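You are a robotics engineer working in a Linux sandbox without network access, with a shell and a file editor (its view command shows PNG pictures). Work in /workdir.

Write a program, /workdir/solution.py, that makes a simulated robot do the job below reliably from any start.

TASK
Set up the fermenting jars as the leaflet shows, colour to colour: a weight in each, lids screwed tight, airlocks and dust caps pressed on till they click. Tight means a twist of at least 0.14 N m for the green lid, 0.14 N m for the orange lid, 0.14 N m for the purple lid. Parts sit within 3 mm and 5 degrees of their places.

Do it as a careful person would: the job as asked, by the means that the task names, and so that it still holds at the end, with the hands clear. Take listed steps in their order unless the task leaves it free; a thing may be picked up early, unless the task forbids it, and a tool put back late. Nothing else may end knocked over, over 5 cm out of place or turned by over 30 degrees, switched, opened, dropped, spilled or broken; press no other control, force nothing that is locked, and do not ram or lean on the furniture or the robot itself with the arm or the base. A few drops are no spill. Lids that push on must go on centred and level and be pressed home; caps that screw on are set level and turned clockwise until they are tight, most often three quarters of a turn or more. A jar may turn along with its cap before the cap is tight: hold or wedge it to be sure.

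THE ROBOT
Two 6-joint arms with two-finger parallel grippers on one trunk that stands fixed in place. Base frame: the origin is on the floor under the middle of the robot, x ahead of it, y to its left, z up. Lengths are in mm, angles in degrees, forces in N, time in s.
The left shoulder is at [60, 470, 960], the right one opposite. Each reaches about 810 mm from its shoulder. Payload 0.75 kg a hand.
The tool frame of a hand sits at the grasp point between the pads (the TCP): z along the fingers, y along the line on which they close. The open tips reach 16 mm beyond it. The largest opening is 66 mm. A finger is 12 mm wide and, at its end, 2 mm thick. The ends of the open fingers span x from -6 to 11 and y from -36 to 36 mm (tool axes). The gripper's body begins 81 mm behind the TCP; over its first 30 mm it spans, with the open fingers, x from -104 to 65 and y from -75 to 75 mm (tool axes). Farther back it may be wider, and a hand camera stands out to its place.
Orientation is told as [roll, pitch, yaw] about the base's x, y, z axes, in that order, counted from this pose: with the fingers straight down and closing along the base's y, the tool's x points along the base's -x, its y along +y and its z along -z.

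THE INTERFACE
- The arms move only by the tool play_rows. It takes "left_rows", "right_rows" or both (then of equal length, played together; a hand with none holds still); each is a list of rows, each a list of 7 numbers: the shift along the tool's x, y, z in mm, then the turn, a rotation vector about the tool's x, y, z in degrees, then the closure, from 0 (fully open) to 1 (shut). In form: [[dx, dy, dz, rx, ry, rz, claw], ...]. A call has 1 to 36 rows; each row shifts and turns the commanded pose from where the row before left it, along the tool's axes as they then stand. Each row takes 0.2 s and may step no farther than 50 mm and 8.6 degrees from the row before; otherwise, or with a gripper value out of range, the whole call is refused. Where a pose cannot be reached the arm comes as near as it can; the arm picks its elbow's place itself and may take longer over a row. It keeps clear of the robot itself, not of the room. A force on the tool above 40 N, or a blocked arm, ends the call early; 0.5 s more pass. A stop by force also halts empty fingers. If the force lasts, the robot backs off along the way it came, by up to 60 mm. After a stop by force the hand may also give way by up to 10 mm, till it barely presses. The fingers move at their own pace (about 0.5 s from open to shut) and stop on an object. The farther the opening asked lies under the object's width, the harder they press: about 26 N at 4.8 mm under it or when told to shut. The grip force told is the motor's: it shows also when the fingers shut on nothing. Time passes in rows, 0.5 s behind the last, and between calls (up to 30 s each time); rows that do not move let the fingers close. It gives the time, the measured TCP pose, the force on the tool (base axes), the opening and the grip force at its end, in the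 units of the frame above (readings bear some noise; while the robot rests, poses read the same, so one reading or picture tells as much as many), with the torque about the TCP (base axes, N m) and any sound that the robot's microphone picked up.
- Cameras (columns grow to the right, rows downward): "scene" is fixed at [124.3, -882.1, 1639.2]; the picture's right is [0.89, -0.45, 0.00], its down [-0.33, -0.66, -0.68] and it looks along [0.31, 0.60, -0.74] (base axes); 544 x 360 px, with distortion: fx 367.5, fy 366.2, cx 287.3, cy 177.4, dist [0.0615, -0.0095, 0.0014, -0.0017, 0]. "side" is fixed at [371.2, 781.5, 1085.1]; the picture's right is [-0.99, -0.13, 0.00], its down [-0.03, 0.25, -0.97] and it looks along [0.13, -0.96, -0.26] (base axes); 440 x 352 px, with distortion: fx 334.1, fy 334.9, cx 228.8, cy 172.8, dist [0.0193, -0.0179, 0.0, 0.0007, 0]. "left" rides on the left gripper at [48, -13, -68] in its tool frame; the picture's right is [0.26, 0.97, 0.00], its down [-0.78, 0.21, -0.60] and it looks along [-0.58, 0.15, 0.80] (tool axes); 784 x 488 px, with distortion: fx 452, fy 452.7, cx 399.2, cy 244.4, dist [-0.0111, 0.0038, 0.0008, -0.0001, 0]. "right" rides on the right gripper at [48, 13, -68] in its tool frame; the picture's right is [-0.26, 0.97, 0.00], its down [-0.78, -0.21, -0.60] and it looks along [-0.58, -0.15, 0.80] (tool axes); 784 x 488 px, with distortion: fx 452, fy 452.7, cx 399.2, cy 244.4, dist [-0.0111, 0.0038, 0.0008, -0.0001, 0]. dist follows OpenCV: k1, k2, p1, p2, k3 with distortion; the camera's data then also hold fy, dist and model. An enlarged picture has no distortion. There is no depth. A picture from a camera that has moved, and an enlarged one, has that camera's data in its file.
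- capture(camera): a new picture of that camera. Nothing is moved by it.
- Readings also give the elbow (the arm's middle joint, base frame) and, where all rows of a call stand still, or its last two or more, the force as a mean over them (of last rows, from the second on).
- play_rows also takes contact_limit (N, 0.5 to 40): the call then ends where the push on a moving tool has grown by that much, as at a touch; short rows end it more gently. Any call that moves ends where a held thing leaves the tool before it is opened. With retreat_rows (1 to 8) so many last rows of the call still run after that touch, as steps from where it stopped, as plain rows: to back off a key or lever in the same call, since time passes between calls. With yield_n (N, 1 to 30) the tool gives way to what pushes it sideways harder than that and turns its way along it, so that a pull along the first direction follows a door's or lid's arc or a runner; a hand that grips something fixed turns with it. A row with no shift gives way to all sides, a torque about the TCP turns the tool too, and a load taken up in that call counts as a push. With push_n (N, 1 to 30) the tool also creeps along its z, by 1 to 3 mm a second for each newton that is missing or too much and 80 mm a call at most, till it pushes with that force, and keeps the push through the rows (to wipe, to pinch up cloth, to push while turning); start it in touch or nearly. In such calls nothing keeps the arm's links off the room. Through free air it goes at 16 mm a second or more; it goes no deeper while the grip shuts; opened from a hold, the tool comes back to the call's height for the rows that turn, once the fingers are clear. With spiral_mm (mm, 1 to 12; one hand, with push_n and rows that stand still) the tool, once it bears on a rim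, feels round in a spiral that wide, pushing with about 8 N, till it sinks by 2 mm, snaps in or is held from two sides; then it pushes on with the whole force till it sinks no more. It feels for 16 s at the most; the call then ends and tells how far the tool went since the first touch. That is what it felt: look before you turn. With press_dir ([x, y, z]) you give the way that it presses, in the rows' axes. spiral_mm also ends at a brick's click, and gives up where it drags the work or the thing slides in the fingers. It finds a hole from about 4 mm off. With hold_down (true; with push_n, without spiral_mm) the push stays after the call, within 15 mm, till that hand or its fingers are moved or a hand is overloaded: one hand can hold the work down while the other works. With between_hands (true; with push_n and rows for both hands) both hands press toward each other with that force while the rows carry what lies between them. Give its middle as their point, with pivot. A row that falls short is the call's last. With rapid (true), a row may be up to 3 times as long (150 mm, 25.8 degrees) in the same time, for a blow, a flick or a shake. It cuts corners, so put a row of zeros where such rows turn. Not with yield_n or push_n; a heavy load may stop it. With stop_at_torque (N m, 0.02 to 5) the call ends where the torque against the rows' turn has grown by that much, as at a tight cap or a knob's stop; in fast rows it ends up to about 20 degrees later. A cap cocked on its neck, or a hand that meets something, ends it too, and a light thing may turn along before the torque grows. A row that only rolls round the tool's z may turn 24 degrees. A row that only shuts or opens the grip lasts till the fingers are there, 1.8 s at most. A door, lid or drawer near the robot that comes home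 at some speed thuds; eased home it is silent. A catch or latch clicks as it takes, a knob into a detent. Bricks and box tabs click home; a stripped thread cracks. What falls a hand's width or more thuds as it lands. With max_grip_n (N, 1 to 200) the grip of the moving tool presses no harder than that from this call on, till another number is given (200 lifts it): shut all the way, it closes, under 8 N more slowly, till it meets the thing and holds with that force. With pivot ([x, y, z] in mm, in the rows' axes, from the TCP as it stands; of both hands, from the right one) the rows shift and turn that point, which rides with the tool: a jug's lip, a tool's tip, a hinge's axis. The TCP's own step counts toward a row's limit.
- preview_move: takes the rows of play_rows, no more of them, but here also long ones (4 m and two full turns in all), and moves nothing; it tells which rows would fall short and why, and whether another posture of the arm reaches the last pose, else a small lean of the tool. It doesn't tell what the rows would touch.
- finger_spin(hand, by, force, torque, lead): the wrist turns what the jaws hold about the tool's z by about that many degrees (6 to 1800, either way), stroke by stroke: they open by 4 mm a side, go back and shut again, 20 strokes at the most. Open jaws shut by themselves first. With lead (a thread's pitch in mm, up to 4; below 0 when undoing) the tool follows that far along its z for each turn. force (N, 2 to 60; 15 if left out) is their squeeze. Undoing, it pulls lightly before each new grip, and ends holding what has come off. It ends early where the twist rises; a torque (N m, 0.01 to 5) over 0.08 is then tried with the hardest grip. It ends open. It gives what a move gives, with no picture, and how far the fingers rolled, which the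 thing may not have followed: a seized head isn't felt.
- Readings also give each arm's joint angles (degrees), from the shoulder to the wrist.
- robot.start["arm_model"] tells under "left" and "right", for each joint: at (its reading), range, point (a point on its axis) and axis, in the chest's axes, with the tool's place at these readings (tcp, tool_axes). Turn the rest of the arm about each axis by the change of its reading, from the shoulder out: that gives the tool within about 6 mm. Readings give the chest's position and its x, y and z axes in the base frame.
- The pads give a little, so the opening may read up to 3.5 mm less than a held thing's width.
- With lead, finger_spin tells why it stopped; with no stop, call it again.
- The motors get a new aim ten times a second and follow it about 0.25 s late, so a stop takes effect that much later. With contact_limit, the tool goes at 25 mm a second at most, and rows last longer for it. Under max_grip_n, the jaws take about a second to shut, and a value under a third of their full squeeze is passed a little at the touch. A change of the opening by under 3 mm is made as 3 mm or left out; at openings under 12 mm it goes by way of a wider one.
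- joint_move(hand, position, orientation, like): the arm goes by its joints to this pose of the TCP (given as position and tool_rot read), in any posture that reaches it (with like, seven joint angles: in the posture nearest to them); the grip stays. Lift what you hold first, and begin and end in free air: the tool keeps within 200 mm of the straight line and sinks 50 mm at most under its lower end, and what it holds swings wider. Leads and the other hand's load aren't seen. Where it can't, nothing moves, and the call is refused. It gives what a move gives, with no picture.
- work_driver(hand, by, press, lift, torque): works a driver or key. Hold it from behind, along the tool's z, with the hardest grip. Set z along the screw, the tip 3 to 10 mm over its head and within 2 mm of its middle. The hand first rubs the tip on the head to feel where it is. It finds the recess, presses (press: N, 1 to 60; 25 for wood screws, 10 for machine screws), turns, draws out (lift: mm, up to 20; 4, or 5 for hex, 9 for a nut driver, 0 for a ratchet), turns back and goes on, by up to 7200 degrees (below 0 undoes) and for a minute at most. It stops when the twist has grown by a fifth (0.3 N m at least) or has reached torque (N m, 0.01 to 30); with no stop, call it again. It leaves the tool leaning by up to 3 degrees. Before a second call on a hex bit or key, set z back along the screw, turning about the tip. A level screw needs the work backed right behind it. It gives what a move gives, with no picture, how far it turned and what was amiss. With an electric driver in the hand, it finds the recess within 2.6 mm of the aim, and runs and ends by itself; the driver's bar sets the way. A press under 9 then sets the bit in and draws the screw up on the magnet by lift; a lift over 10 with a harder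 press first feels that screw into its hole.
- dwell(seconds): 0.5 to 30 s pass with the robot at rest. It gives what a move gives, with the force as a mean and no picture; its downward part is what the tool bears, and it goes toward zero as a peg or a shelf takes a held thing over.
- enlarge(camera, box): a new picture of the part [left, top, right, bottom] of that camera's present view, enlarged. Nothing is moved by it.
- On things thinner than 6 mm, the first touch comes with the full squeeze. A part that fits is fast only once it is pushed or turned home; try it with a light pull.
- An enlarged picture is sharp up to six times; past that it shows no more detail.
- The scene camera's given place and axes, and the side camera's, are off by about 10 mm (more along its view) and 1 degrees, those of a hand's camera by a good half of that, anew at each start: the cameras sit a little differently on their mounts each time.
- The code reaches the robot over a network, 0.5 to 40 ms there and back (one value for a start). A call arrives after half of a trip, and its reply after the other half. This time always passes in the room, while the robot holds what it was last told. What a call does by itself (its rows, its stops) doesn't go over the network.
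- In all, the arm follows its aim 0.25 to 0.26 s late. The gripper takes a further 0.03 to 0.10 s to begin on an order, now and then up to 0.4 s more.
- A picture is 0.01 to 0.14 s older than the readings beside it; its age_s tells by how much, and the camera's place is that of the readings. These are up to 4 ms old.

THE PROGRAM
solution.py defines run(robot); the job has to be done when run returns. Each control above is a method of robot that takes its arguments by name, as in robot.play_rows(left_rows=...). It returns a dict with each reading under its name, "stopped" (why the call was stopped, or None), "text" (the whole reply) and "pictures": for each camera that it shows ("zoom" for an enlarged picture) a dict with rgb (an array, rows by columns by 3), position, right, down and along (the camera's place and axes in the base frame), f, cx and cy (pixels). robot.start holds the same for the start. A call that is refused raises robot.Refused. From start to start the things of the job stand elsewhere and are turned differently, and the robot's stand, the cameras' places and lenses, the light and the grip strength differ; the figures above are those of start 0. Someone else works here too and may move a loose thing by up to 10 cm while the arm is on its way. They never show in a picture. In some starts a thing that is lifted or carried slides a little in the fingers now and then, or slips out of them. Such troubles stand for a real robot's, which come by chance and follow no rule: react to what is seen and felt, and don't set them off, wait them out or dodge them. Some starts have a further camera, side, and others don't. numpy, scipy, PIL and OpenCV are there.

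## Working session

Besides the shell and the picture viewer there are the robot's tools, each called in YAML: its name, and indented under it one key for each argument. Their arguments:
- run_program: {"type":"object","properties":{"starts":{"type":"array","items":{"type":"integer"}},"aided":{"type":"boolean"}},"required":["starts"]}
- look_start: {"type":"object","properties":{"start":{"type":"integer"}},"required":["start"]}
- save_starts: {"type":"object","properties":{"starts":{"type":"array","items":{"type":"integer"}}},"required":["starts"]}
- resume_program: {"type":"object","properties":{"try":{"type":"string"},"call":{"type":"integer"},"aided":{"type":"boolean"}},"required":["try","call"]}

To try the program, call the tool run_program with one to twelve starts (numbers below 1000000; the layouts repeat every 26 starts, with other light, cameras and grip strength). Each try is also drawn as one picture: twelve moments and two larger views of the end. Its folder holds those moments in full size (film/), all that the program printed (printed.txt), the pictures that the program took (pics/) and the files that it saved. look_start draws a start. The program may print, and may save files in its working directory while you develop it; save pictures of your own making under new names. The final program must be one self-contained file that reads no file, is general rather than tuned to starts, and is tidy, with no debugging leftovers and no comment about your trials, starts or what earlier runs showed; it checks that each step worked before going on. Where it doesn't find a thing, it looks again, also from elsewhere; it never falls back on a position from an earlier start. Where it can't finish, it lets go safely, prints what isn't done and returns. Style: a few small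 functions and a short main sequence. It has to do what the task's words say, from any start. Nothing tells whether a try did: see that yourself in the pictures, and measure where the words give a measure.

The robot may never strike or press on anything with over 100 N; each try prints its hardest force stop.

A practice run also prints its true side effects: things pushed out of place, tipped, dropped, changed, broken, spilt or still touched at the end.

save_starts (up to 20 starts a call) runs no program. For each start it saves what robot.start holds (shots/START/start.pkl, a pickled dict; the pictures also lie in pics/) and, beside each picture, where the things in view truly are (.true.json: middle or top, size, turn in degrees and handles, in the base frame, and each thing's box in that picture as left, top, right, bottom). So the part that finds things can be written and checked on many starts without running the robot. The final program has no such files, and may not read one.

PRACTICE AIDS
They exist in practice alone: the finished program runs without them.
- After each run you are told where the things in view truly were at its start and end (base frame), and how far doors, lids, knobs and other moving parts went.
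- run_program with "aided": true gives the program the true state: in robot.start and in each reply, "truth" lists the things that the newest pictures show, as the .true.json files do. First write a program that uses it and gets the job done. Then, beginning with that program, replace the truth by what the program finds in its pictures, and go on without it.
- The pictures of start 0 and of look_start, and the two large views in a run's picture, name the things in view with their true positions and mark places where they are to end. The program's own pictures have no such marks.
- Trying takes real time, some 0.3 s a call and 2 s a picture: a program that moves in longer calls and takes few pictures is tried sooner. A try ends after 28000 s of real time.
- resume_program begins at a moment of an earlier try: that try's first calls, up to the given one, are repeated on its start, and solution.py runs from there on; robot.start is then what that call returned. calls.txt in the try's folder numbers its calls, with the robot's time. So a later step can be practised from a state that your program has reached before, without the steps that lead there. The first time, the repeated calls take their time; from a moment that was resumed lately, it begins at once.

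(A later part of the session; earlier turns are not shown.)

```bash
cd /workdir && rm -f tmp/s.png && python3 tools/layouts.py && cat dev/core1.py dev/e10.py dev/e11.py dev/e12.py dev/e6.py dev/e7.py dev/e8.py dev/e9.py
```

```text
import numpy as np, pickle, cv2
from scipy.spatial.transform import Rotation
np.set_printoptions(precision=1,suppress=True,linewidth=220)
def rot(v): return cv2.Rodrigues(np.radians(np.array(v,float)))[0]
def rotvec(R): return np.degrees(Rotation.from_matrix(R).as_rotvec())
def frame(p=(0,0,0),R=np.eye(3)):
    T=np.eye(4); T[:3,:3]=R; T[:3,3]=p; return T
def inv(T): return frame(-T[:3,:3].T@T[:3,3],T[:3,:3].T)
def apply(T,X): return X@T[:3,:3].T+T[:3,3]
def nudge(T,x): return frame(T[:3,3]+x[:3],rot(x[3:])@T[:3,:3])
def diff(A,B): return np.r_[A[:3,3]-B[:3,3],rotvec(A[:3,:3]@B[:3,:3].T)]
R0=np.diag([-1.,1.,-1.])
def att(az,tilt=0,roll=0): return rot([0,0,az])@rot([0,-tilt,0])@R0@rot([0,0,roll])
LINKS=[(0,0,0),(0,0,0),(59.55,0,300),(0,0,200),(0,0,100),(0,0,104.7)]
STIFF=np.radians([43,250,227,78,80,10.4])
def say(*a): print(*a,file=open('log.txt','a'))
LOG=[]; MOVES=[]
def truth(r,name): return [t for t in r['truth'] if t['name']==name]
class Arm:
    def __init__(s,robot,side,cal):
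        s.robot,s.side,s.sign=robot,side,(-1 if side=='left' else 1); s.shoulder=frame([60,-470*s.sign,960])
        s.axes=np.array([(0,0,s.sign),(0,1,0),(0,1,0),(0,0,s.sign),(0,1,0),(0,0,s.sign)],float)
        x=cal['x']; s.zero=x[:6]; s.base=nudge(s.shoulder,x[6:12]); s.mount=nudge(np.eye(4),x[12:18])@cal['M']
        s.read(robot.start); s.cmd=s.q.copy(); s.g=1-s.gap/66 if s.gf<3 else 1.; s.g=float(np.clip(s.g,0,1)); s.bias=np.zeros(6); s.band=np.array([.18,.6,.4,.18,.14,.3]); s.load=0
    def chain(s,q):
        T=np.eye(4); out=[]
        for off,ax,a in zip(LINKS,s.axes,q):
            T=T@frame(off,rot(ax*a)); out.append(T)
        return out+[T@frame([0,0,95])]
    def fk(s,q): return s.chain(q)[-1]
    def jac(s,q):
        C=s.chain(q); A=[T[:3,:3]@a for T,a in zip(C,s.axes)]
        return np.array([np.r_[np.cross(a,C[-1][:3,3]-T[:3,3])/1000,a] for T,a in zip(C,A)]).T
    def ik(s,T,near):
        w=T[:3,3]-199.7*T[:3,2]; r=np.hypot(*w[:2]); a,b=305.85,300; c=(w@w-a*a-b*b)/(2*a*b)
        if c>.995: raise ValueError(f'out of reach {np.linalg.norm(w)}')
        e=np.arccos(c); az=np.degrees(np.arctan2(w[1],w[0])); q2=np.degrees(np.arctan2(r,w[2])-np.arctan2(b*np.sin(e),a+b*c))-11.227; q4=np.degrees(e)+11.227
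        R=(rot([0,0,az])@rot([0,q2+q4,0])).T@T[:3,:3]; out=[]
        for k in(1,-1):
            q=np.r_[s.sign*az,q2,q4,np.degrees([s.sign*np.arctan2(k*R[1,2],k*R[0,2]),k*np.arccos(np.clip(R[2,2],-1,1)),s.sign*np.arctan2(k*R[2,1],-k*R[2,0])])]
            out.append(near+(q-near+180)%360-180)
        return min(out,key=lambda q:np.abs(q-near).sum())
    def true(s,q): return s.base@s.fk(q+s.zero)
    def joints(s,T,near=None): return s.ik(inv(s.base)@T,(s.q if near is None else near)+s.zero)-s.zero
    def read(s,r):
        h=s.side; s.r=r; q=np.array(r[h+'_joint angles'])[[0,1,3,4,5,6]]
        T=frame(r[h+'_position'],Rotation.from_euler('xyz',r[h+'_tool_rot'],degrees=True).as_matrix()@R0)
        J=s.jac(q)*np.r_[[17.45]*3,[1]*3][:,None]
        s.q=q+np.linalg.lstsq(np.vstack([J,np.eye(6)]),np.r_[diff(T,s.shoulder@s.fk(q)),np.zeros(6)],rcond=None)[0]
        s.T=s.true(s.q); s.p=s.T[:3,3]; s.F=np.array(r.get(h+'_mean force',r[h+'_contact_force'])); s.M=np.array(r[h+'_moment']); s.gap=r[h+'_finger_gap']; s.gf=r[h+'_grasp_force']
    def az(s,p): d=np.array(p[:2])-s.shoulder[:2,3]; return np.degrees(np.arctan2(d[1],d[0]))
    def note(s,r,tag,goal=None):
        s.read(r)
        extra=[l for l in r['text'].split('\n') if not l.startswith(('left_','right_','time','chest','left joints','right joints'))]
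        MOVES.append(dict(tag=tag,side=s.side,q=s.q,cmd=s.cmd.copy(),T=s.T,F=s.F,M=s.M,r={k:v for k,v in r.items() if k!='pictures'})); pickle.dump(MOVES,open('moves.pkl','wb'))
        say(f"{r['time']:.0f} {s.side[0]} {tag} p{s.p}",'' if goal is None else f'e{diff(s.T,goal)}',f"dq{np.round((s.cmd-s.q)*10).astype(int)} F{np.round(s.F).astype(int)} M{np.round(s.M*100).astype(int)} g{s.gap}/{s.gf:.0f}",r['stopped'] or '',extra or '')
        return r
    def jump(s,T,near=None):
        q=s.joints(T,near); C=s.shoulder@s.fk(q); s.cmd=q
        o=Rotation.from_matrix(C[:3,:3]@R0).as_euler('xyz',degrees=True)
        return s.note(s.robot.joint_move(hand=s.side,position=C[:3,3].tolist(),orientation=o.tolist(),like=[*q[:2],0,*q[2:]]),'jump',T)
    def rows(s,Q):
        out=[]
        for q in Q:
            D=inv(s.fk(s.cmd))@s.fk(q); out.append([*map(float,D[:3,3]),*map(float,rotvec(D[:3,:3])),s.g]); s.cmd=np.array(q)
        return out
    def play(s,Q,tag='',goal=None,**k):
        rows=s.rows(Q)
        for i in range(0,len(rows),36):
            r=s.robot.play_rows(**{s.side+'_rows':rows[i:i+36]},**k)
            if r['stopped']: break
        return s.note(r,tag,goal)
    def sag(s,q):
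        C=s.chain(q); P=[T[:3,3] for T in C]
        masses=[(2,P[1]*.2+P[2]*.8,.8),(3,(P[2]+P[3])/2,.32),(4,(P[3]+P[4])/2,.41),(5,(P[4]+P[5])/2,.12),(6,apply(C[-1],np.array([-10,0,-105.])),.55)]
        return np.array([sum(np.cross(c-T[:3,3],[0,0,9.81*m])@T[:3,:3]@a for k,c,m in masses if k>i)/1000 for i,(T,a) in enumerate(zip(C,s.axes))])/STIFF
    def push(s,q,F): return s.jac(q)[:3].T@np.array(F,float)/STIFF
    def aim(s,q,d,F=(0,0,0)): return q+.77*s.sag(q)+s.band*np.tanh(d/.2)+s.push(q,np.array(F,float)+[0,0,s.load])+s.bias
    def follow(s,Q,tag,goal=None,F=(0,0,0),rest=2,**k):
        Q=np.array(Q); d=np.diff(np.vstack([s.q,Q]),axis=0); d[-1]=Q[-1]-(Q[-5] if len(Q)>4 else s.q); A=[s.aim(q,e,F) for q,e in zip(Q,d)]
        out=[]; prev=s.cmd
        for a in A:
            D=diff(s.fk(a),s.fk(prev)); n=int(max(np.linalg.norm(D[:3])/45,np.linalg.norm(D[3:])/8.2,np.abs(a-prev).max()/8))+1
            if np.abs(a-prev)[:5].max()<.01: n=int(abs(a-prev)[5]/23)+1
            out+=list(np.linspace(prev,a,n+1)[1:]); prev=a
        return s.play(out+[prev]*rest,tag,goal,**k)
    def line(s,T,step=25,tag='line',**k):
        D=diff(T,s.T); n=int(max(np.linalg.norm(D[:3])/step,np.linalg.norm(D[3:])/min(6,step/3)))+1; Q=[s.q]
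        if n>2: n=int(n*1.4)
        for t in np.arange(1,n+1)/n: Q.append(s.joints(nudge(s.T,D*(t if n<3 else (1-np.cos(np.pi*t))/2)),Q[-1]))
        s.goal=T; return s.follow(Q[1:],tag,T,**k)
    def swing(s,T,near=None,tag='swing',**k):
        q=s.joints(T,near); n=int(np.max(np.abs(q-s.q)/[3.5,4,5,7,6,7]))+2; s.goal=T
        return s.follow([s.q+(q-s.q)*(1-np.cos(np.pi*t))/2 for t in np.arange(1,n+1)/n],tag,T,**k)
    def settle(s,T=None,tol=.7,n=6):
        T=s.goal if T is None else T
        for i in range(n):
            e=diff(s.T,T)
            if np.hypot(*e[:2])<tol and abs(e[2])<tol*3 and np.hypot(*e[3:5])<tol: return
            q=s.joints(T)
            if i: s.bias+=np.clip(.3*(q-s.q),-.1,.1)
            s.follow([q],'settle',T)
    def grip(s,gap,n=2,**k):
        s.g=float(np.clip(1-gap/66,0,1)); return s.play([s.cmd]*n,'grip',**k)
    def up(s,dz,**k): return s.line(nudge(s.goal,np.array([0,0,dz,0,0,0.])),**k)
    def show(s,*names,cam=None,box=None):
        r=s.snap(' '.join(names),cam,box)
        for t in r['truth']:
            if any(n in t['name'] for n in names): say('   TRUTH',t['name'],t['centre'],'yaw',t['yaw'],'tilt',t['tilt'],t['foot_top_z'])
        return r
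    def snap(s,tag='',cam=None,box=None):
        r=s.robot.capture(camera=cam or s.side) if box is None else s.robot.enlarge(camera=cam or s.side,box=[int(b) for b in box])
        pic=list(r['pictures'].values())[0]
        LOG.append(dict(tag=tag,side=s.side,cam=cam or s.side,pic=pic,q=s.q,T=s.T,M=s.mount,gap=s.gap,truth=r.get('truth'),time=s.r['time'])); pickle.dump(LOG,open('log.pkl','wb'))
        return r
def arms(robot,start):
    C=pickle.load(open('/workdir/tmp/cal.pkl','rb')); return [Arm(robot,h,C[start,h]) for h in('left','right')]
PAD=np.array([2.5,0,10.])
def at(p,R,pad=PAD): return frame(np.array(p,float)-R@pad,R)
def tell(A,*names):
    for t in A.r.get('truth',[]):
        if any(n in t['name'] for n in names): say('   truth',t['name'],t['centre'],'yaw',t['yaw'],'tilt',t['tilt'])
def resumed(robot,run,start=18):
    L,R=arms(robot,start); M=pickle.load(open(f'/workdir/runs/{run}/moves.pkl','rb')); t=robot.start['time']
    for A in(L,R):
        V=[m for m in M if m['side']==A.side and m['r']['time']<=t+.05]
        if V: A.cmd=V[-1]['cmd']
        A.goal=A.T
    return L,R
def run(robot):
    L,R=resumed(robot,'013_start18'); C=np.array([0,0,10.]); w=(322,-159)
    R.follow([R.q],'relax'); R.grip(66,3); R.up(50,step=10); q=R.q.copy(); q[5]=0; R.swing(frame([400,-250,930],att(30,20)),q)
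    p=(714,-289); A=att(R.az(p),35); R.grip(50); R.line(at([*p,870],A)); R.settle(); R.show('purple air'); R.line(at([*p,828],A),10); R.settle(); R.show('purple air'); R.line(at([*p,797],A),8); R.settle(n=2); R.show('purple air')
    R.grip(0,3); R.show('purple air'); R.up(40,step=8); R.show('purple air'); R.line(at([550,-280,950],A)); A=att(R.az(w),35); R.line(at([*w,871+51+25],A)); R.settle(); R.show('purple air','purple lid')
    R.line(at([*w,871+51+6],A),8); R.settle(tol=.5); R.show('purple air','purple lid'); L.line(frame([260,130,900],att(-70,50))); L.show('purple air',box=[300,100,500,260])
    R.line(at([*w,871+51-8],A),4); tell(R,'purple air')
    for f in(8,14,20,26,32): R.follow([R.q],'press',F=(0,0,-f)); tell(R,'purple air')
    R.show('purple air'); R.follow([R.q],'relax'); R.grip(50,3); R.goal=R.T; R.up(50); R.show('purple air'); R.line(frame([380,-400,950],att(15,20)))
    p=(459,265); A=att(L.az(p),40); L.line(at([330,200,930],A)); L.line(at([*p,790],A)); L.settle(); L.show('purple dust'); L.line(at([*p,751],A),8); L.settle(n=2); L.grip(0,3); L.show('purple dust'); L.up(200); L.show('purple dust')
    A=att(L.az(w),40); L.line(at([*w,960],A)); L.settle(); L.show('purple dust','purple air'); L.line(at([*w,946],A),8); L.settle(tol=.5); L.show('purple dust','purple air'); L.line(at([*w,928],A),4); tell(L,'purple dust')
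    for f in(5,10,15,20,26): L.follow([L.q],'press',F=(0,0,-f)); tell(L,'purple dust')
    L.follow([L.q],'relax'); L.grip(60,3); L.goal=L.T; L.up(40); L.show('purple')
def run(robot):
    L,R=resumed(robot,'014_start18'); say([k for k in robot.start])
    L.line(frame([300,300,1020],att(-35,20)))
    R.grip(66); R.line(frame([240,-300,900],att(20,30))); R.line(frame([245,-63,830],att(0,45))); R.line(frame([245,-63,770],att(0,45)),10); R.show('holder'); R.show('holder',cam='side')
    for x in(260,270,280,290,300,320,340):
        R.line(frame([x,-63,770],att(0,45)),8); tell(R,'holder')
    R.show('holder',cam='side')
    for x in(350,360,370):
        R.line(frame([x,-63,770],att(0,45)),8,F=(6,0,0)); tell(R,'holder')
def run(robot):
    L,R=resumed(robot,'014_start18')
    L.line(frame([300,400,1020],att(-15,20))); R.jump(frame([330,-300,980],att(30,20)))
    R.show('x',cam='scene')
    import re
    for az,t,roll in((0,45,0),(20,45,0),(40,45,0),(0,30,0),(0,0,0),(60,40,0)):
        out=[]
        for x in(220,245,270,295,320):
            Ts=[frame([x,-63,z],att(az,t,roll)) for z in range(950,745,-10)]; c=R.cmd.copy(); Q=[]
            for T in Ts: Q.append(R.joints(T,Q[-1] if Q else None))
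            rows=R.rows(Q); R.cmd=c; txt=robot.preview_move(right_rows=rows)['text']; m=re.search(r'row (\d+)',txt)
            out.append((x,960-10*int(m.group(1)),txt.split(': ')[-1][:28]) if m else (x,'ok'))
        say(az,t,roll,out)
def run(robot):
    L,R=arms(robot,18)
    L.jump(frame([300,300,1000],att(-35,20))); R.jump(frame([369,-260,950],att(35)))
    R.grip(66); A=att(40); R.line(frame([369,-214,800],A)); R.settle(); R.show('purple lid')
    R.line(frame([369,-214,772],A),8); R.settle(); R.line(frame([369,-214,758],A),8); R.settle(); R.show('purple lid')
    R.grip(0,3); R.show('purple lid'); R.up(25); R.show('purple lid')
    R.line(frame([380,-350,783],att(20))); R.up(-26,step=8); R.grip(66,3); R.up(80); R.show('purple lid')
    H=frame([622,-60,740],rot([0,0,-110])); G=inv(H)@frame(apply(H,np.array([0,-39.3,23])),att(70,35))
    R.grip(40); T=H@G; R.line(nudge(T,np.array([0,0,60,0,0,0.]))); R.settle(); R.show('holder'); R.line(nudge(T,np.array([0,0,22,0,0,0.])),8); R.settle(); R.line(T,8); R.settle(); R.show('holder')
    R.grip(0,3); R.show('holder'); R.load=2; R.up(45,step=8); R.show('holder'); R.show('holder',cam='side'); R.settle(); say(robot.dwell(seconds=1)['text'])
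    W=frame([320,-65,785],rot([0,0,-90])); R.line(W@G,15); R.show('holder'); R.show('holder',cam='side'); R.up(-46,step=8); R.load=0; R.up(0); R.grip(40,3); R.up(80); R.show('holder')
PAD=np.array([2.5,0,10.])
def at(p,R): return frame(np.array(p,float)-R@PAD,R)
def run(robot):
    L,R=arms(robot,18)
    L.jump(frame([330,250,1000],att(-35,30))); R.jump(frame([330,-450,950],att(5)))
    for name,p,w,t in(('beet',(533,172),(324,-158),35),('carrot',(687,194),(324,-63),35),('cabb',(555,330),(324,32),20)):
        A=att(L.az(p),t); L.line(at([*p,900],A)); L.settle(); L.show(name)
        L.line(at([*p,862],A),8); L.settle(); L.show(name); L.line(at([*p,842 if name!='carrot' else 828],A),8); L.settle(n=2); L.show(name); h=L.goal@np.r_[PAD,1]; h=h[2]-740
        if name=='beet': L.show(name,cam='side',box=[150,100,300,220])
        L.grip(0,3); L.show(name); L.load=2.5; L.up(50,step=8); L.show(name)
        A=att(L.az(w),t)
        if name=='cabb': L.line(at([400,200,790+h],att(-35,t)))
        if name!='beet': L.line(at([400,100,790+h],att(-45,t)))
        else: L.line(at([450,0,790+h],att(-45,t)))
        L.line(at([*w,790+h],A)); L.line(at([*w,776+h],A),8); L.settle(); L.show(name,'holder')
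        L.line(at([*w,746+h],A),6); L.show(name,'holder'); L.load=-1; L.up(0); L.grip(66,3); L.load=0; L.up(60,step=10); L.show(name,'holder')
        L.line(frame([400,150,950],att(-40,30)))
def run(robot):
    L,R=arms(robot,18); C=np.array([0,0,10.])
    L.jump(frame([300,300,1000],att(-35,30))); R.jump(frame([380,-350,950],att(20)))
    p=(446,-56); w=(323,-157); A=att(47); R.grip(30)
    R.line(at([*p,890],A)); R.line(at([*p,785],A)); R.settle(); R.line(at([*p,759],A),8); R.settle(n=2); R.grip(0,3); R.show('weight'); R.up(130)
    A=att(50); R.line(at([*w,895],A)); R.settle(); R.show('beet'); R.line(at([*w,880],A),8); R.settle(); R.line(at([*w,846],A),6); R.show('weight'); R.grip(22); R.up(50); R.show('weight')
    R.grip(66); p=(379,-348); A=att(20); R.line(at([*p,890],A,C)); R.line(at([*p,770],A,C)); R.settle(); R.line(at([*p,748],A,C),8); R.grip(0,3); R.up(140)
    R.line(at([*w,890],att(50),C)); q=R.q.copy(); q[5]=-165; R.swing(at([*w,885],att(50,0,-165),C),q); R.settle(); R.show('purple lid'); R.line(at([*w,870],att(50,0,-165),C),8); R.settle(); R.show('purple lid')
    R.line(at([*w,856],att(50,0,-165),C),4,F=(0,0,-2)); R.show('purple lid','beet')
    q=R.q.copy(); R.follow([q],'press',F=(0,0,-10)); tell(R,'purple lid','beet'); c=R.cmd.copy()
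    for k in range(11):
        c=R.cmd.copy(); R.play([c+[0,0,0,0,0,15],c+[0,0,0,0,0,30],c+[0,0,0,0,0,30],c+[0,0,0,0,0,30]],'turn'); tell(R,'purple lid','beet')
    R.show('purple lid','beet','holder')
def run(robot):
    L,R=resumed(robot,'011_start18'); C=np.array([0,0,10.]); w=(323,-158)
    R.follow([R.q],'relax'); R.grip(66,3); q=R.q.copy(); q[5]=-165; T=at([*w,853],att(50,0,-165),C); R.goal=T; R.follow([R.joints(T,q)],'back'); R.settle(tol=1); tell(R,'purple lid','beet'); R.grip(0,3)
    R.follow([R.q],'press',F=(0,0,-20)); tell(R,'purple lid','beet')
    for k in range(14):
        c=R.cmd.copy()+[0,0,0,0,0,20]; R.play([c,c,c],'turn'); tell(R,'purple lid','beet')
    R.show('purple lid','beet','holder')
```

View /workdir/tmp/s.png

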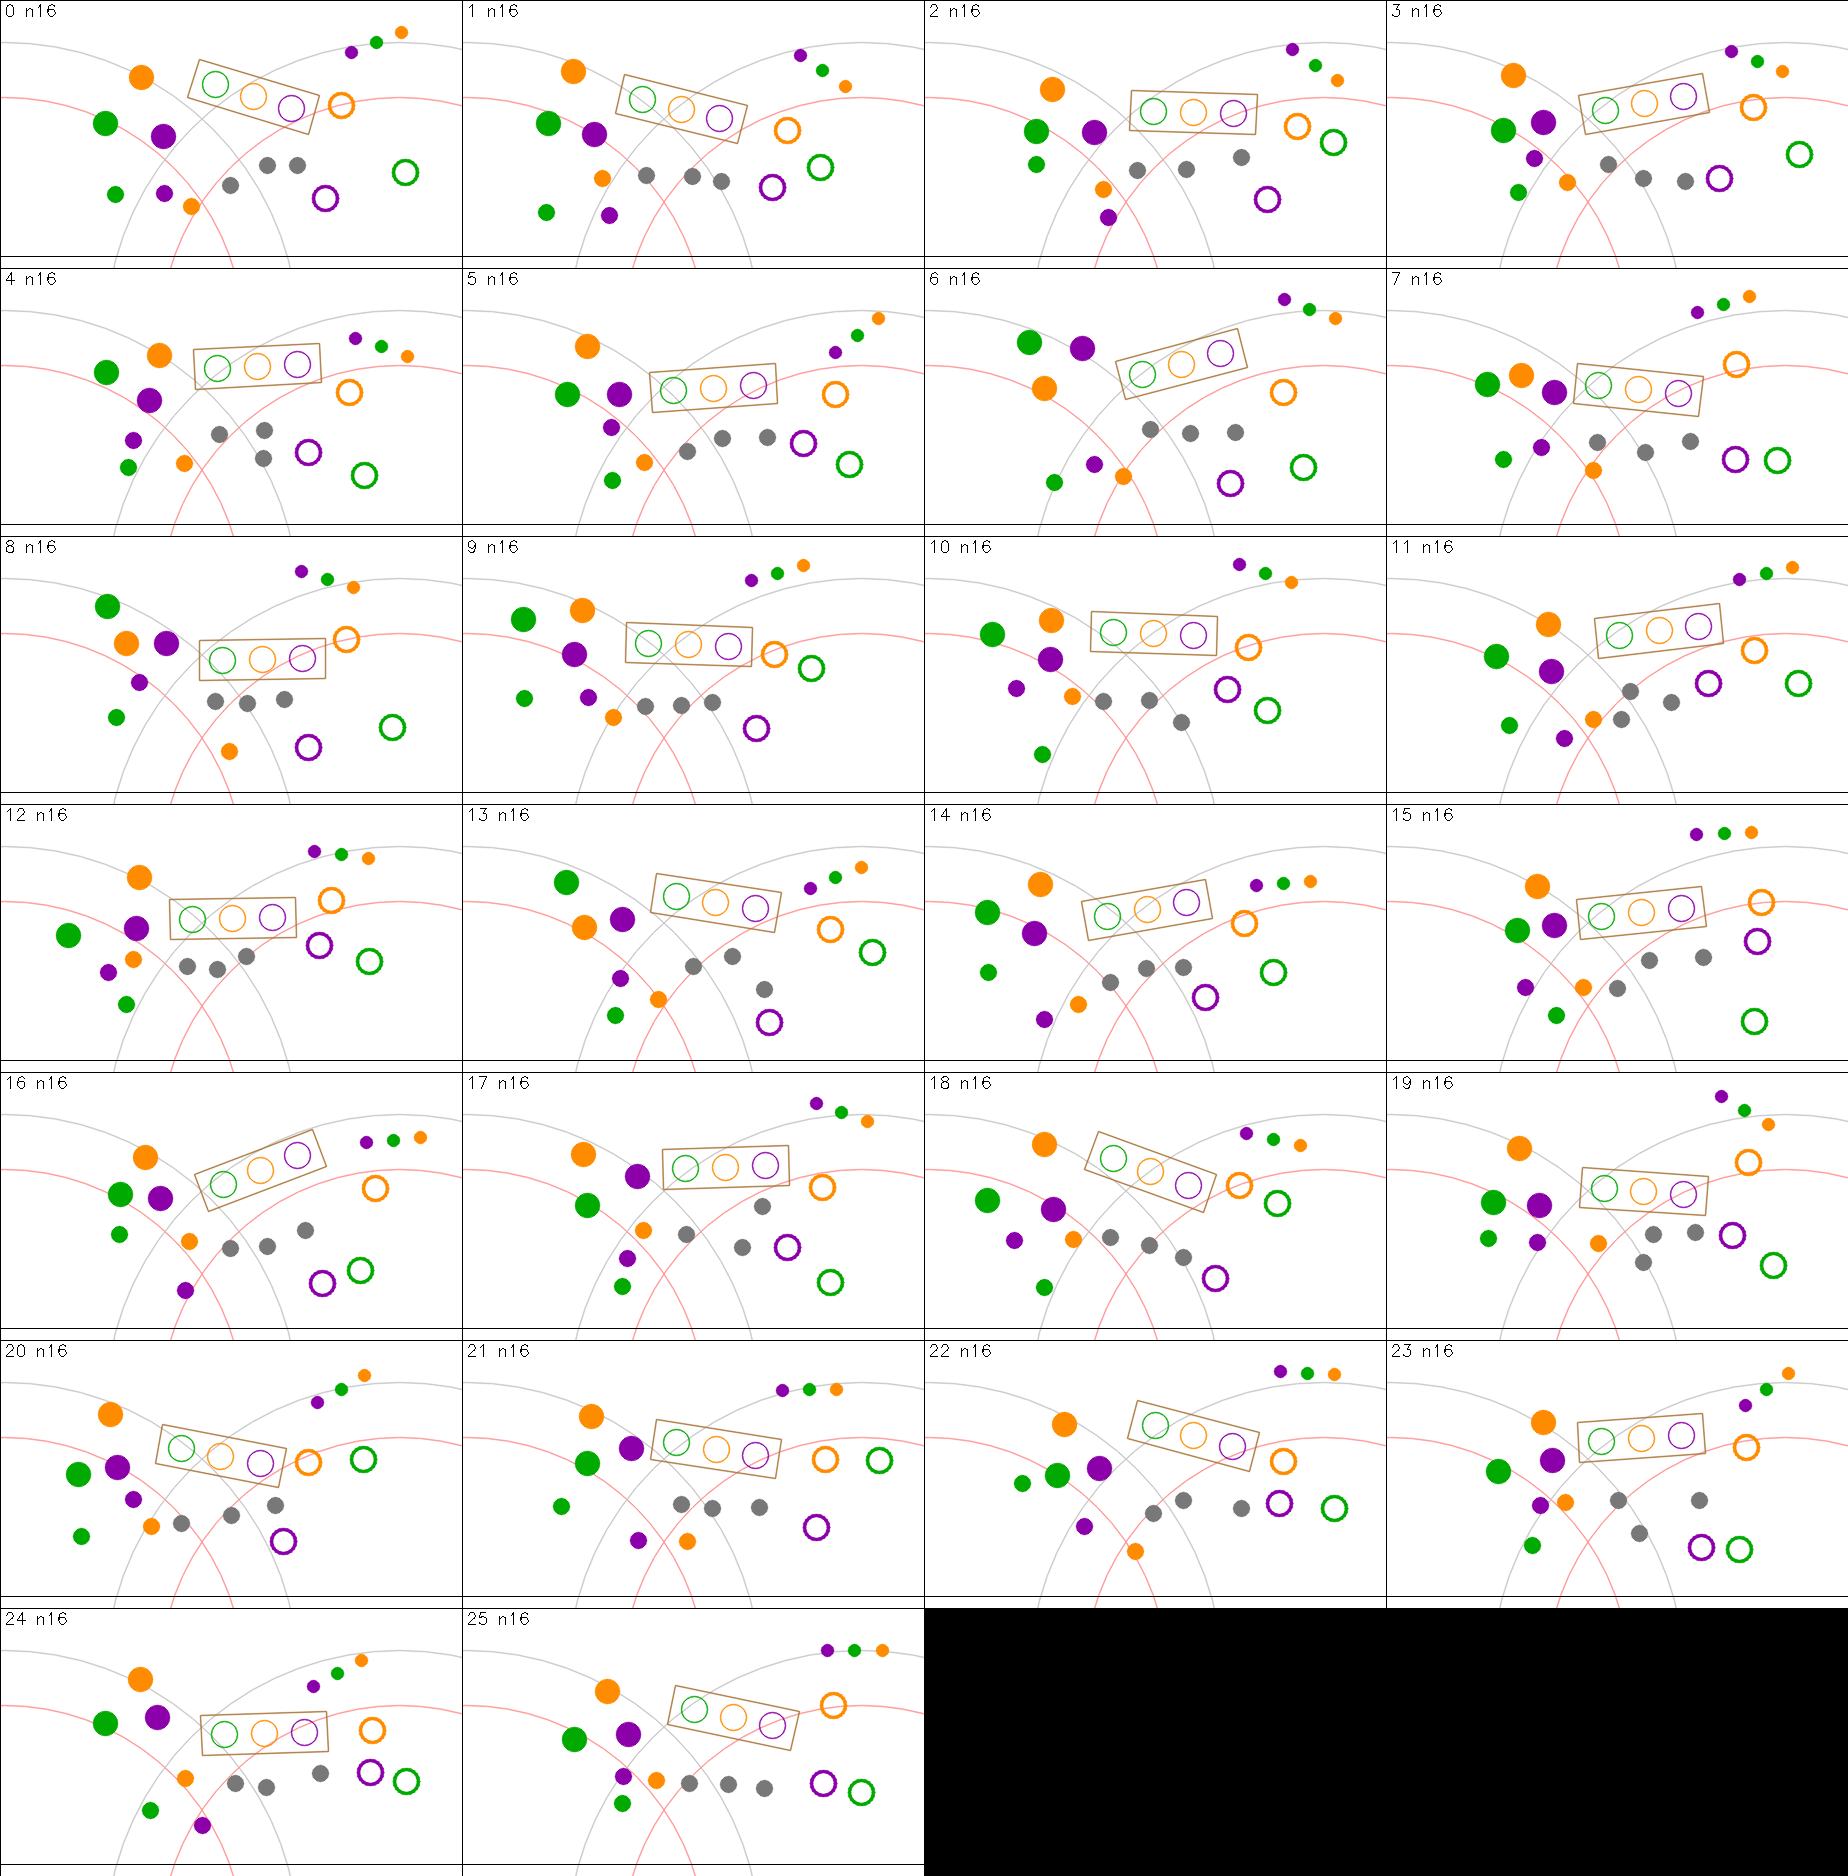

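View /workdir/start0/pics/000_scene.png

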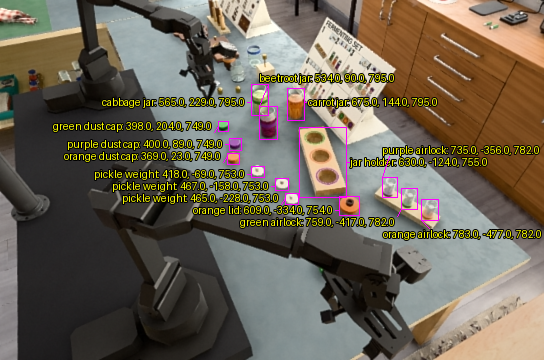

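```bash
cd /workdir && ls runs runs/014_start18; grep -v settle runs/014_start18/log.txt | cut -c1-210 | sed -n 12,75p
```

```text
runs:
003_start4
004_start4
005_start4
006_start1
006_start18
006_start4
006_start7
007_start7
008_start18
009_start18
010_start18
011_start18
012_start18
013_start18
014_start18
015_start18
016_start18
017_start0
017_start10
017_start16
017_start2
017_start21
017_start29
017_start38
017_start45
018_start0
018_start10
018_start14
018_start31
018_start44
018_start59

runs/014_start18:
calls.txt
film
film.png
log.pkl
log.txt
moves.pkl
pics
printed.txt
solution.py
338 r grip p[ 711.  -290.3  807.7]  dq[ -1 -11   3   2  -7  -3] F[-2 -1  2] M[ 12 -12   0] g29.2/33  
   TRUTH purple airlock [713.0, -289.0, 782.0] yaw -102.0 tilt 0 [746.0, 818.0]
341 r line p[ 710.6 -291.5  840.1] e[ 0.2 -1.5 -6.5 -0.4  0.4 -0.2] dq[ -1 -29   1   6  -8  -4] F[ 2  0 -5] M[  4 -12   5] g29.2/33  
   TRUTH purple airlock [712.0, -291.0, 815.0] yaw -102.0 tilt 1 [778.0, 851.0]
344 r line p[ 546.5 -283.3  956.2] e[ 0.1 -2.3 -3.4 -0.3  0.1 -0.1] dq[  2 -18   2   0  -4   5] F[ 8  2 -2] M[ 4 -7  7] g29.2/33  
348 r line p[ 320.5 -164.5  954.9] e[ 0.9 -2.7 -1.7 -0.3  0.1 -0.3] dq[  4 -12   3   0 -10   3] F[ 5  4 -1] M[-1  3  4] g29.2/33  
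   TRUTH purple lid [322.0, -159.0, 857.0] yaw -171.0 tilt 0 [843.0, 871.0]
   TRUTH purple airlock [321.0, -160.0, 930.0] yaw -67.0 tilt 0 [894.0, 966.0]
354 r line p[ 320.2 -163.2  935.5] e[ 0.5 -1.3 -2.1  0.  -0.1 -0. ] dq[ 5 -1  0 -6 -4 10] F[1 0 3] M[-14   3   2] g29.2/33  
   TRUTH purple lid [322.0, -159.0, 857.0] yaw -171.0 tilt 0 [843.0, 871.0]
   TRUTH purple airlock [321.0, -160.0, 911.0] yaw -67.0 tilt 0 [875.0, 947.0]
364 l line p[263.8 126.9 905.8] e[ 3.8 -3.1  5.8 -0.7 -0.6  0. ] dq[ 4  2 -1  8  6 -7] F[-3  5  2] M[9 1 9] g65.8/0  
   TRUTH purple airlock [320.0, -159.0, 911.0] yaw -67.0 tilt 0 [875.0, 947.0]
365 r line p[ 319.7 -161.3  923.6] e[ 0.1  0.6 -0.   0.3 -0.2  0.3] dq[ 3 -1  1 -8 -5 11] F[0 1 3] M[-9  1  0] g29.2/33  
   truth purple airlock [321.0, -159.0, 898.0] yaw -67.0 tilt 0
367 r press p[ 318.2 -162.7  921.4]  dq[  4  -1   5 -15   2  21] F[2 3 5] M[  4 -11   1] g29.2/33  
   truth purple airlock [319.0, -161.0, 895.0] yaw -66.0 tilt 1
368 r press p[ 317.4 -164.7  920.7]  dq[ 3  6 11 -1 10  8] F[ 4  5 10] M[ 22 -36  -4] g29.0/32  
   truth purple airlock [319.0, -162.0, 895.0] yaw -65.0 tilt 2
369 r press p[ 316.  -167.5  920. ]  dq[ 4 12 17 -6 16  9] F[ 4  4 16] M[ 29 -31 -11] g29.0/32  ['heard: snap']
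   truth purple airlock [317.0, -164.0, 894.0] yaw -63.0 tilt 4
370 r press p[ 313.9 -170.1  919.7]  dq[ 3 18 23 -5 23  8] F[ 5  7 22] M[ 45 -50 -14] g28.8/31  
   truth purple airlock [316.0, -166.0, 894.0] yaw -62.0 tilt 5
371 r press p[ 310.9 -172.7  919.7]  dq[ 2 23 30 -6 27  6] F[ 5  7 29] M[ 43 -47 -11] g28.8/32  
   truth purple airlock [313.0, -169.0, 895.0] yaw -62.0 tilt 7
   TRUTH purple airlock [313.0, -169.0, 895.0] yaw -62.0 tilt 7 [857.0, 933.0]
372 r relax p[ 310.6 -172.6  920.2]  dq[ 2 -6  0 -5 -9  8] F[1 1 2] M[-23  23   7] g28.8/31  
374 r grip p[ 311.  -172.1  920.6]  dq[ 2 -6 -1 -5 -7  8] F[1 2 1] M[-8  6  3] g49.7/0  
376 r line p[ 310.9 -172.6  970.8] e[-0.1 -0.5  0.2  0.  -0.2  0.1] dq[  2 -11  -7  -1  -5   5] F[ 0  0 -4] M[ 3 -9  3] g49.7/0  
   TRUTH purple airlock [323.0, -158.0, 893.0] yaw -62.0 tilt 0 [857.0, 929.0]
379 r line p[ 381.  -399.2  948.9] e[ 1.   0.8 -1.1 -0.2  0.1  0.7] dq[-1 -3 -3 -3 -6  5] F[-5  0 -1] M[-2 -3 -2] g49.7/0  
383 l line p[328.6 199.4 946.2] e[ 2.6 -2.7  7.  -0.9 -0.7  0.4] dq[-2 -7 -3  5  2 -4] F[ 1  0 -3] M[-3  2 -4] g65.8/0  
389 l line p[460.4 263.6 807.7] e[ 5.4 -3.5  8.4 -0.8 -1.2  0.2] dq[-3  4 -2 -7 -4  5] F[-5  2  4] M[10 12  0] g65.8/0  
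   TRUTH purple dust cap [459.0, 265.0, 749.0] yaw -100.0 tilt 0 [740.0, 758.0]
398 l line p[456.5 266.1 763.1] e[ 1.5 -1.   2.8  0.  -0.3 -0.2] dq[ -2   5   0  -4 -10   6] F[-4  1  4] M[ 8  6 -2] g65.8/0  
402 l grip p[455.5 266.9 761.7]  dq[ -2   5   7  -5 -11   4] F[0 0 2] M[-4  2  4] g37.3/33  
   TRUTH purple dust cap [459.0, 265.0, 749.0] yaw -100.0 tilt 0 [740.0, 758.0]
405 l line p[456.4 267.4 961. ] e[ 1.4  0.3  0.7  0.1 -0.3  0. ] dq[-2 -8 -4 -2 -2  3] F[ 0  0 -4] M[ 3 -8 -4] g37.3/33  
   TRUTH purple dust cap [460.0, 266.0, 948.0] yaw -100.0 tilt 0 [939.0, 957.0]
411 l line p[ 327.6 -154.2  971.3] e[ 7.4  0.7  2.1  0.1 -0.9  0.9] dq[ 3 -7  5 11 -8 -7] F[-6 14 -2] M[-8 -3  5] g37.3/33  
   TRUTH purple airlock [323.0, -158.0, 893.0] yaw -62.0 tilt 0 [857.0, 929.0]
   TRUTH purple dust cap [324.0, -160.0, 958.0] yaw -140.0 tilt 1 [949.0, 968.0]
420 l line p[ 322.6 -155.3  956.6] e[ 2.3 -0.5  1.4 -0.2 -0.7  0.1] dq[  2 -16   8   9  -7  -2] F[  5 -11   1] M[17 -2 -2] g37.3/33  
   TRUTH purple airlock [323.0, -158.0, 893.0] yaw -62.0 tilt 0 [857.0, 929.0]
   TRUTH purple dust cap [323.0, -158.0, 944.0] yaw -140.0 tilt 1 [935.0, 953.0]
429 l line p[ 322.4 -157.9  949.4] e[ 2.1 -3.  12.1 -1.5 -1.   0. ] dq[ 1 -2 14 12 -4 -4] F[ 2 -4  7] M[19 -1 -2] g37.3/33  
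   truth purple dust cap [324.0, -161.0, 937.0] yaw -140.0 tilt 4
430 l press p[ 322.3 -157.   949. ]  dq[ 1 -7 12  8 -5 -1] F[0 0 3] M[-2 -2 -3] g37.3/33  
   truth purple dust cap [323.0, -160.0, 937.0] yaw -140.0 tilt 5
431 l press p[ 320.8 -152.2  941.2]  dq[ 1  0 12  8 -3 -1] F[ 2 -5  7] M[-12  -7   0] g37.3/33  
   truth purple dust cap [322.0, -155.0, 929.0] yaw -141.0 tilt 11
432 l press p[ 318.2 -147.9  937.7]  dq[ 0  9 20  7  3 -1] F[ 2 -7 12] M[-26  -4  -5] g37.3/33  ['heard: snap']
   truth purple dust cap [320.0, -152.0, 925.0] yaw -141.0 tilt 2
433 l press p[ 316.3 -144.   938.1]  dq[ 1 18 27  4 12  0] F[ 2 -6 18] M[-38  -7   0] g37.3/33  
   truth purple dust cap [318.0, -148.0, 926.0] yaw -141.0 tilt 4
434 l press p[ 313.6 -137.4  938.1]  dq[ 1 28 33  6 13 -1] F[ 2 -4 24] M[-42 -15   0] g37.3/32  
   truth purple dust cap [315.0, -141.0, 926.0] yaw -142.0 tilt 6
436 l relax p[ 312.7 -137.5  938.3]  dq[  0 -14   7   8 -12  -3] F[-1  3 -1] M[10 -1  1] g37.3/33  
437 l grip p[ 313.4 -138.5  939.3]  dq[  0 -13   7   8  -8  -3] F[ 1 -2 -1] M[-15   1  -4] g60.3/0  
438 l line p[ 313.7 -139.4  978. ] e[ 0.3 -0.9 -1.3  0.1 -0.  -0.1] dq[  1 -24   7   7 -11  -2] F[ 0 -1 -4] M[-7 -3 10] g60.3/0  
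   TRUTH purple lid [323.0, -159.0, 857.0] yaw -175.0 tilt 0 [843.0, 871.0]
   TRUTH purple airlock [323.0, -159.0, 893.0] yaw -66.0 tilt 0 [857.0, 929.0]
   TRUTH purple dust cap [323.0, -159.0, 925.0] yaw -143.0 tilt 0 [916.0, 934.0]
```

```bash
cd /workdir && cut -c1-200 runs/013_start18/log.txt | grep -v "beetroot jar" | sed -n 1,48p; ls runs/018_start0 runs/018_start0/pics | head -30
```

```text
271 r relax p[ 323.1 -159.1  863.9]  dq[ 0 -9 -5  0  0  0] F[ 1  1 -2] M[ 1 -2 -2] g57.5/33  
272 r grip p[ 323.1 -159.1  864. ]  dq[ 0 -9 -6  0  1  0] F[ 1  1 -1] M[-3 -2  3] g66.0/0  
282 r back p[ 323.1 -158.   864.5]  dq[  0 -10   1   2  -6   0] F[ 1  1 -1] M[ 1 -7 -2] g66.0/0  
   truth purple lid [322.0, -159.0, 859.0] yaw 107.0 tilt 0
283 r grip p[ 323.6 -158.2  864.6]  dq[  1 -10   1   2  -5   0] F[3 2 0] M[-5 17  2] g57.5/33  
284 r press p[ 323.6 -158.4  864.4]  dq[ 0  8  7 -1  1  0] F[ 1  1 12] M[38 -2  5] g57.5/33  
   truth purple lid [322.0, -159.0, 859.0] yaw 107.0 tilt 0
285 r turn p[ 323.6 -158.6  863.9]  dq[0 7 7 0 1 5] F[ 0  0 12] M[48  4  5] g57.5/32  
   truth purple lid [322.0, -158.0, 859.0] yaw 87.0 tilt 0
286 r turn p[ 323.6 -158.9  863.7]  dq[0 7 7 0 1 4] F[ 0  0 12] M[53 -5 14] g57.5/33  
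   truth purple lid [322.0, -158.0, 859.0] yaw 67.0 tilt 0
288 r turn p[ 323.6 -159.   863.5]  dq[0 7 7 0 1 4] F[ 2  1 12] M[39  5 12] g57.5/32  
   truth purple lid [322.0, -158.0, 859.0] yaw 47.0 tilt 1
289 r turn p[ 323.6 -159.2  863.5]  dq[1 7 7 0 0 7] F[ 1  0 11] M[ 43 -15   9] g57.5/34  
   truth purple lid [322.0, -158.0, 859.0] yaw 28.0 tilt 1
290 r turn p[ 323.6 -159.7  863.2]  dq[1 6 7 1 0 6] F[ 0 -1 12] M[ 40 -30   8] g57.5/33  
   truth purple lid [323.0, -158.0, 858.0] yaw 8.0 tilt 1
291 r turn p[ 323.  -159.9  862.8]  dq[ 0  6  7  1 -1  6] F[ 0  1 13] M[ 19 -28   9] g57.5/33  
   truth purple lid [323.0, -158.0, 858.0] yaw -12.0 tilt 0
292 r turn p[ 322.4 -160.4  862.6]  dq[ 0  6  6  1 -2  8] F[-1 -1 11] M[ 13 -30  11] g57.5/33  
   truth purple lid [323.0, -159.0, 858.0] yaw -32.0 tilt 0
293 r turn p[ 321.9 -160.3  862.3]  dq[ 0  6  6  0 -3 10] F[-1  0 11] M[ 11 -29  13] g57.5/33  
   truth purple lid [322.0, -159.0, 858.0] yaw -52.0 tilt 0
294 r turn p[ 321.7 -159.8  862.1]  dq[ 0  5  7 -1 -3  6] F[ 0  1 12] M[ 3 16 14] g57.5/33  
   truth purple lid [322.0, -159.0, 857.0] yaw -72.0 tilt 0
295 r turn p[ 321.  -159.1  861.8]  dq[-2  5  7 -1 -2  6] F[ 0  1 11] M[38 31 27] g57.5/33  
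   truth purple lid [322.0, -159.0, 857.0] yaw -92.0 tilt 0
297 r turn p[ 321.  -158.5  861.7]  dq[-2  5  7 -1 -1  8] F[1 2 9] M[46 24 31] g57.5/33  
   truth purple lid [322.0, -158.0, 857.0] yaw -112.0 tilt 1
298 r turn p[ 321.4 -158.3  861.8]  dq[-2  5  7 -1  1 14] F[0 1 9] M[ 54 -12  35] g57.5/33  
   truth purple lid [322.0, -159.0, 857.0] yaw -131.0 tilt 0
299 r turn p[ 321.7 -158.3  861.7]  dq[-2  5  7  0  1  7] F[1 2 9] M[48 -7 21] g57.5/32  
   truth purple lid [322.0, -159.0, 857.0] yaw -152.0 tilt 0
300 r turn p[ 322.3 -158.4  861.6]  dq[-2  4  7  0  2 11] F[2 3 9] M[ 31 -21  26] g57.5/32  
   truth purple lid [322.0, -159.0, 857.0] yaw -171.0 tilt 0
   TRUTH jar holder [324.0, -63.0, 755.0] yaw -90.0 tilt 0 [740.0, 770.0]
   TRUTH purple lid [322.0, -159.0, 857.0] yaw -171.0 tilt 0 [843.0, 871.0]
runs/018_start0:
cal.pkl
calls.txt
film
film.png
log.txt
moves.pkl
pics
printed.txt
rec
solution.py

runs/018_start0/pics:
000_left.json
000_left.png
000_right.json
000_right.png
000_scene.json
000_scene.png
000_side.json
000_side.png
005_right.json
005_right.png
008_right.json
008_right.png
011_right.json
011_right.png
014_right.json
014_right.png
016_right.json
```

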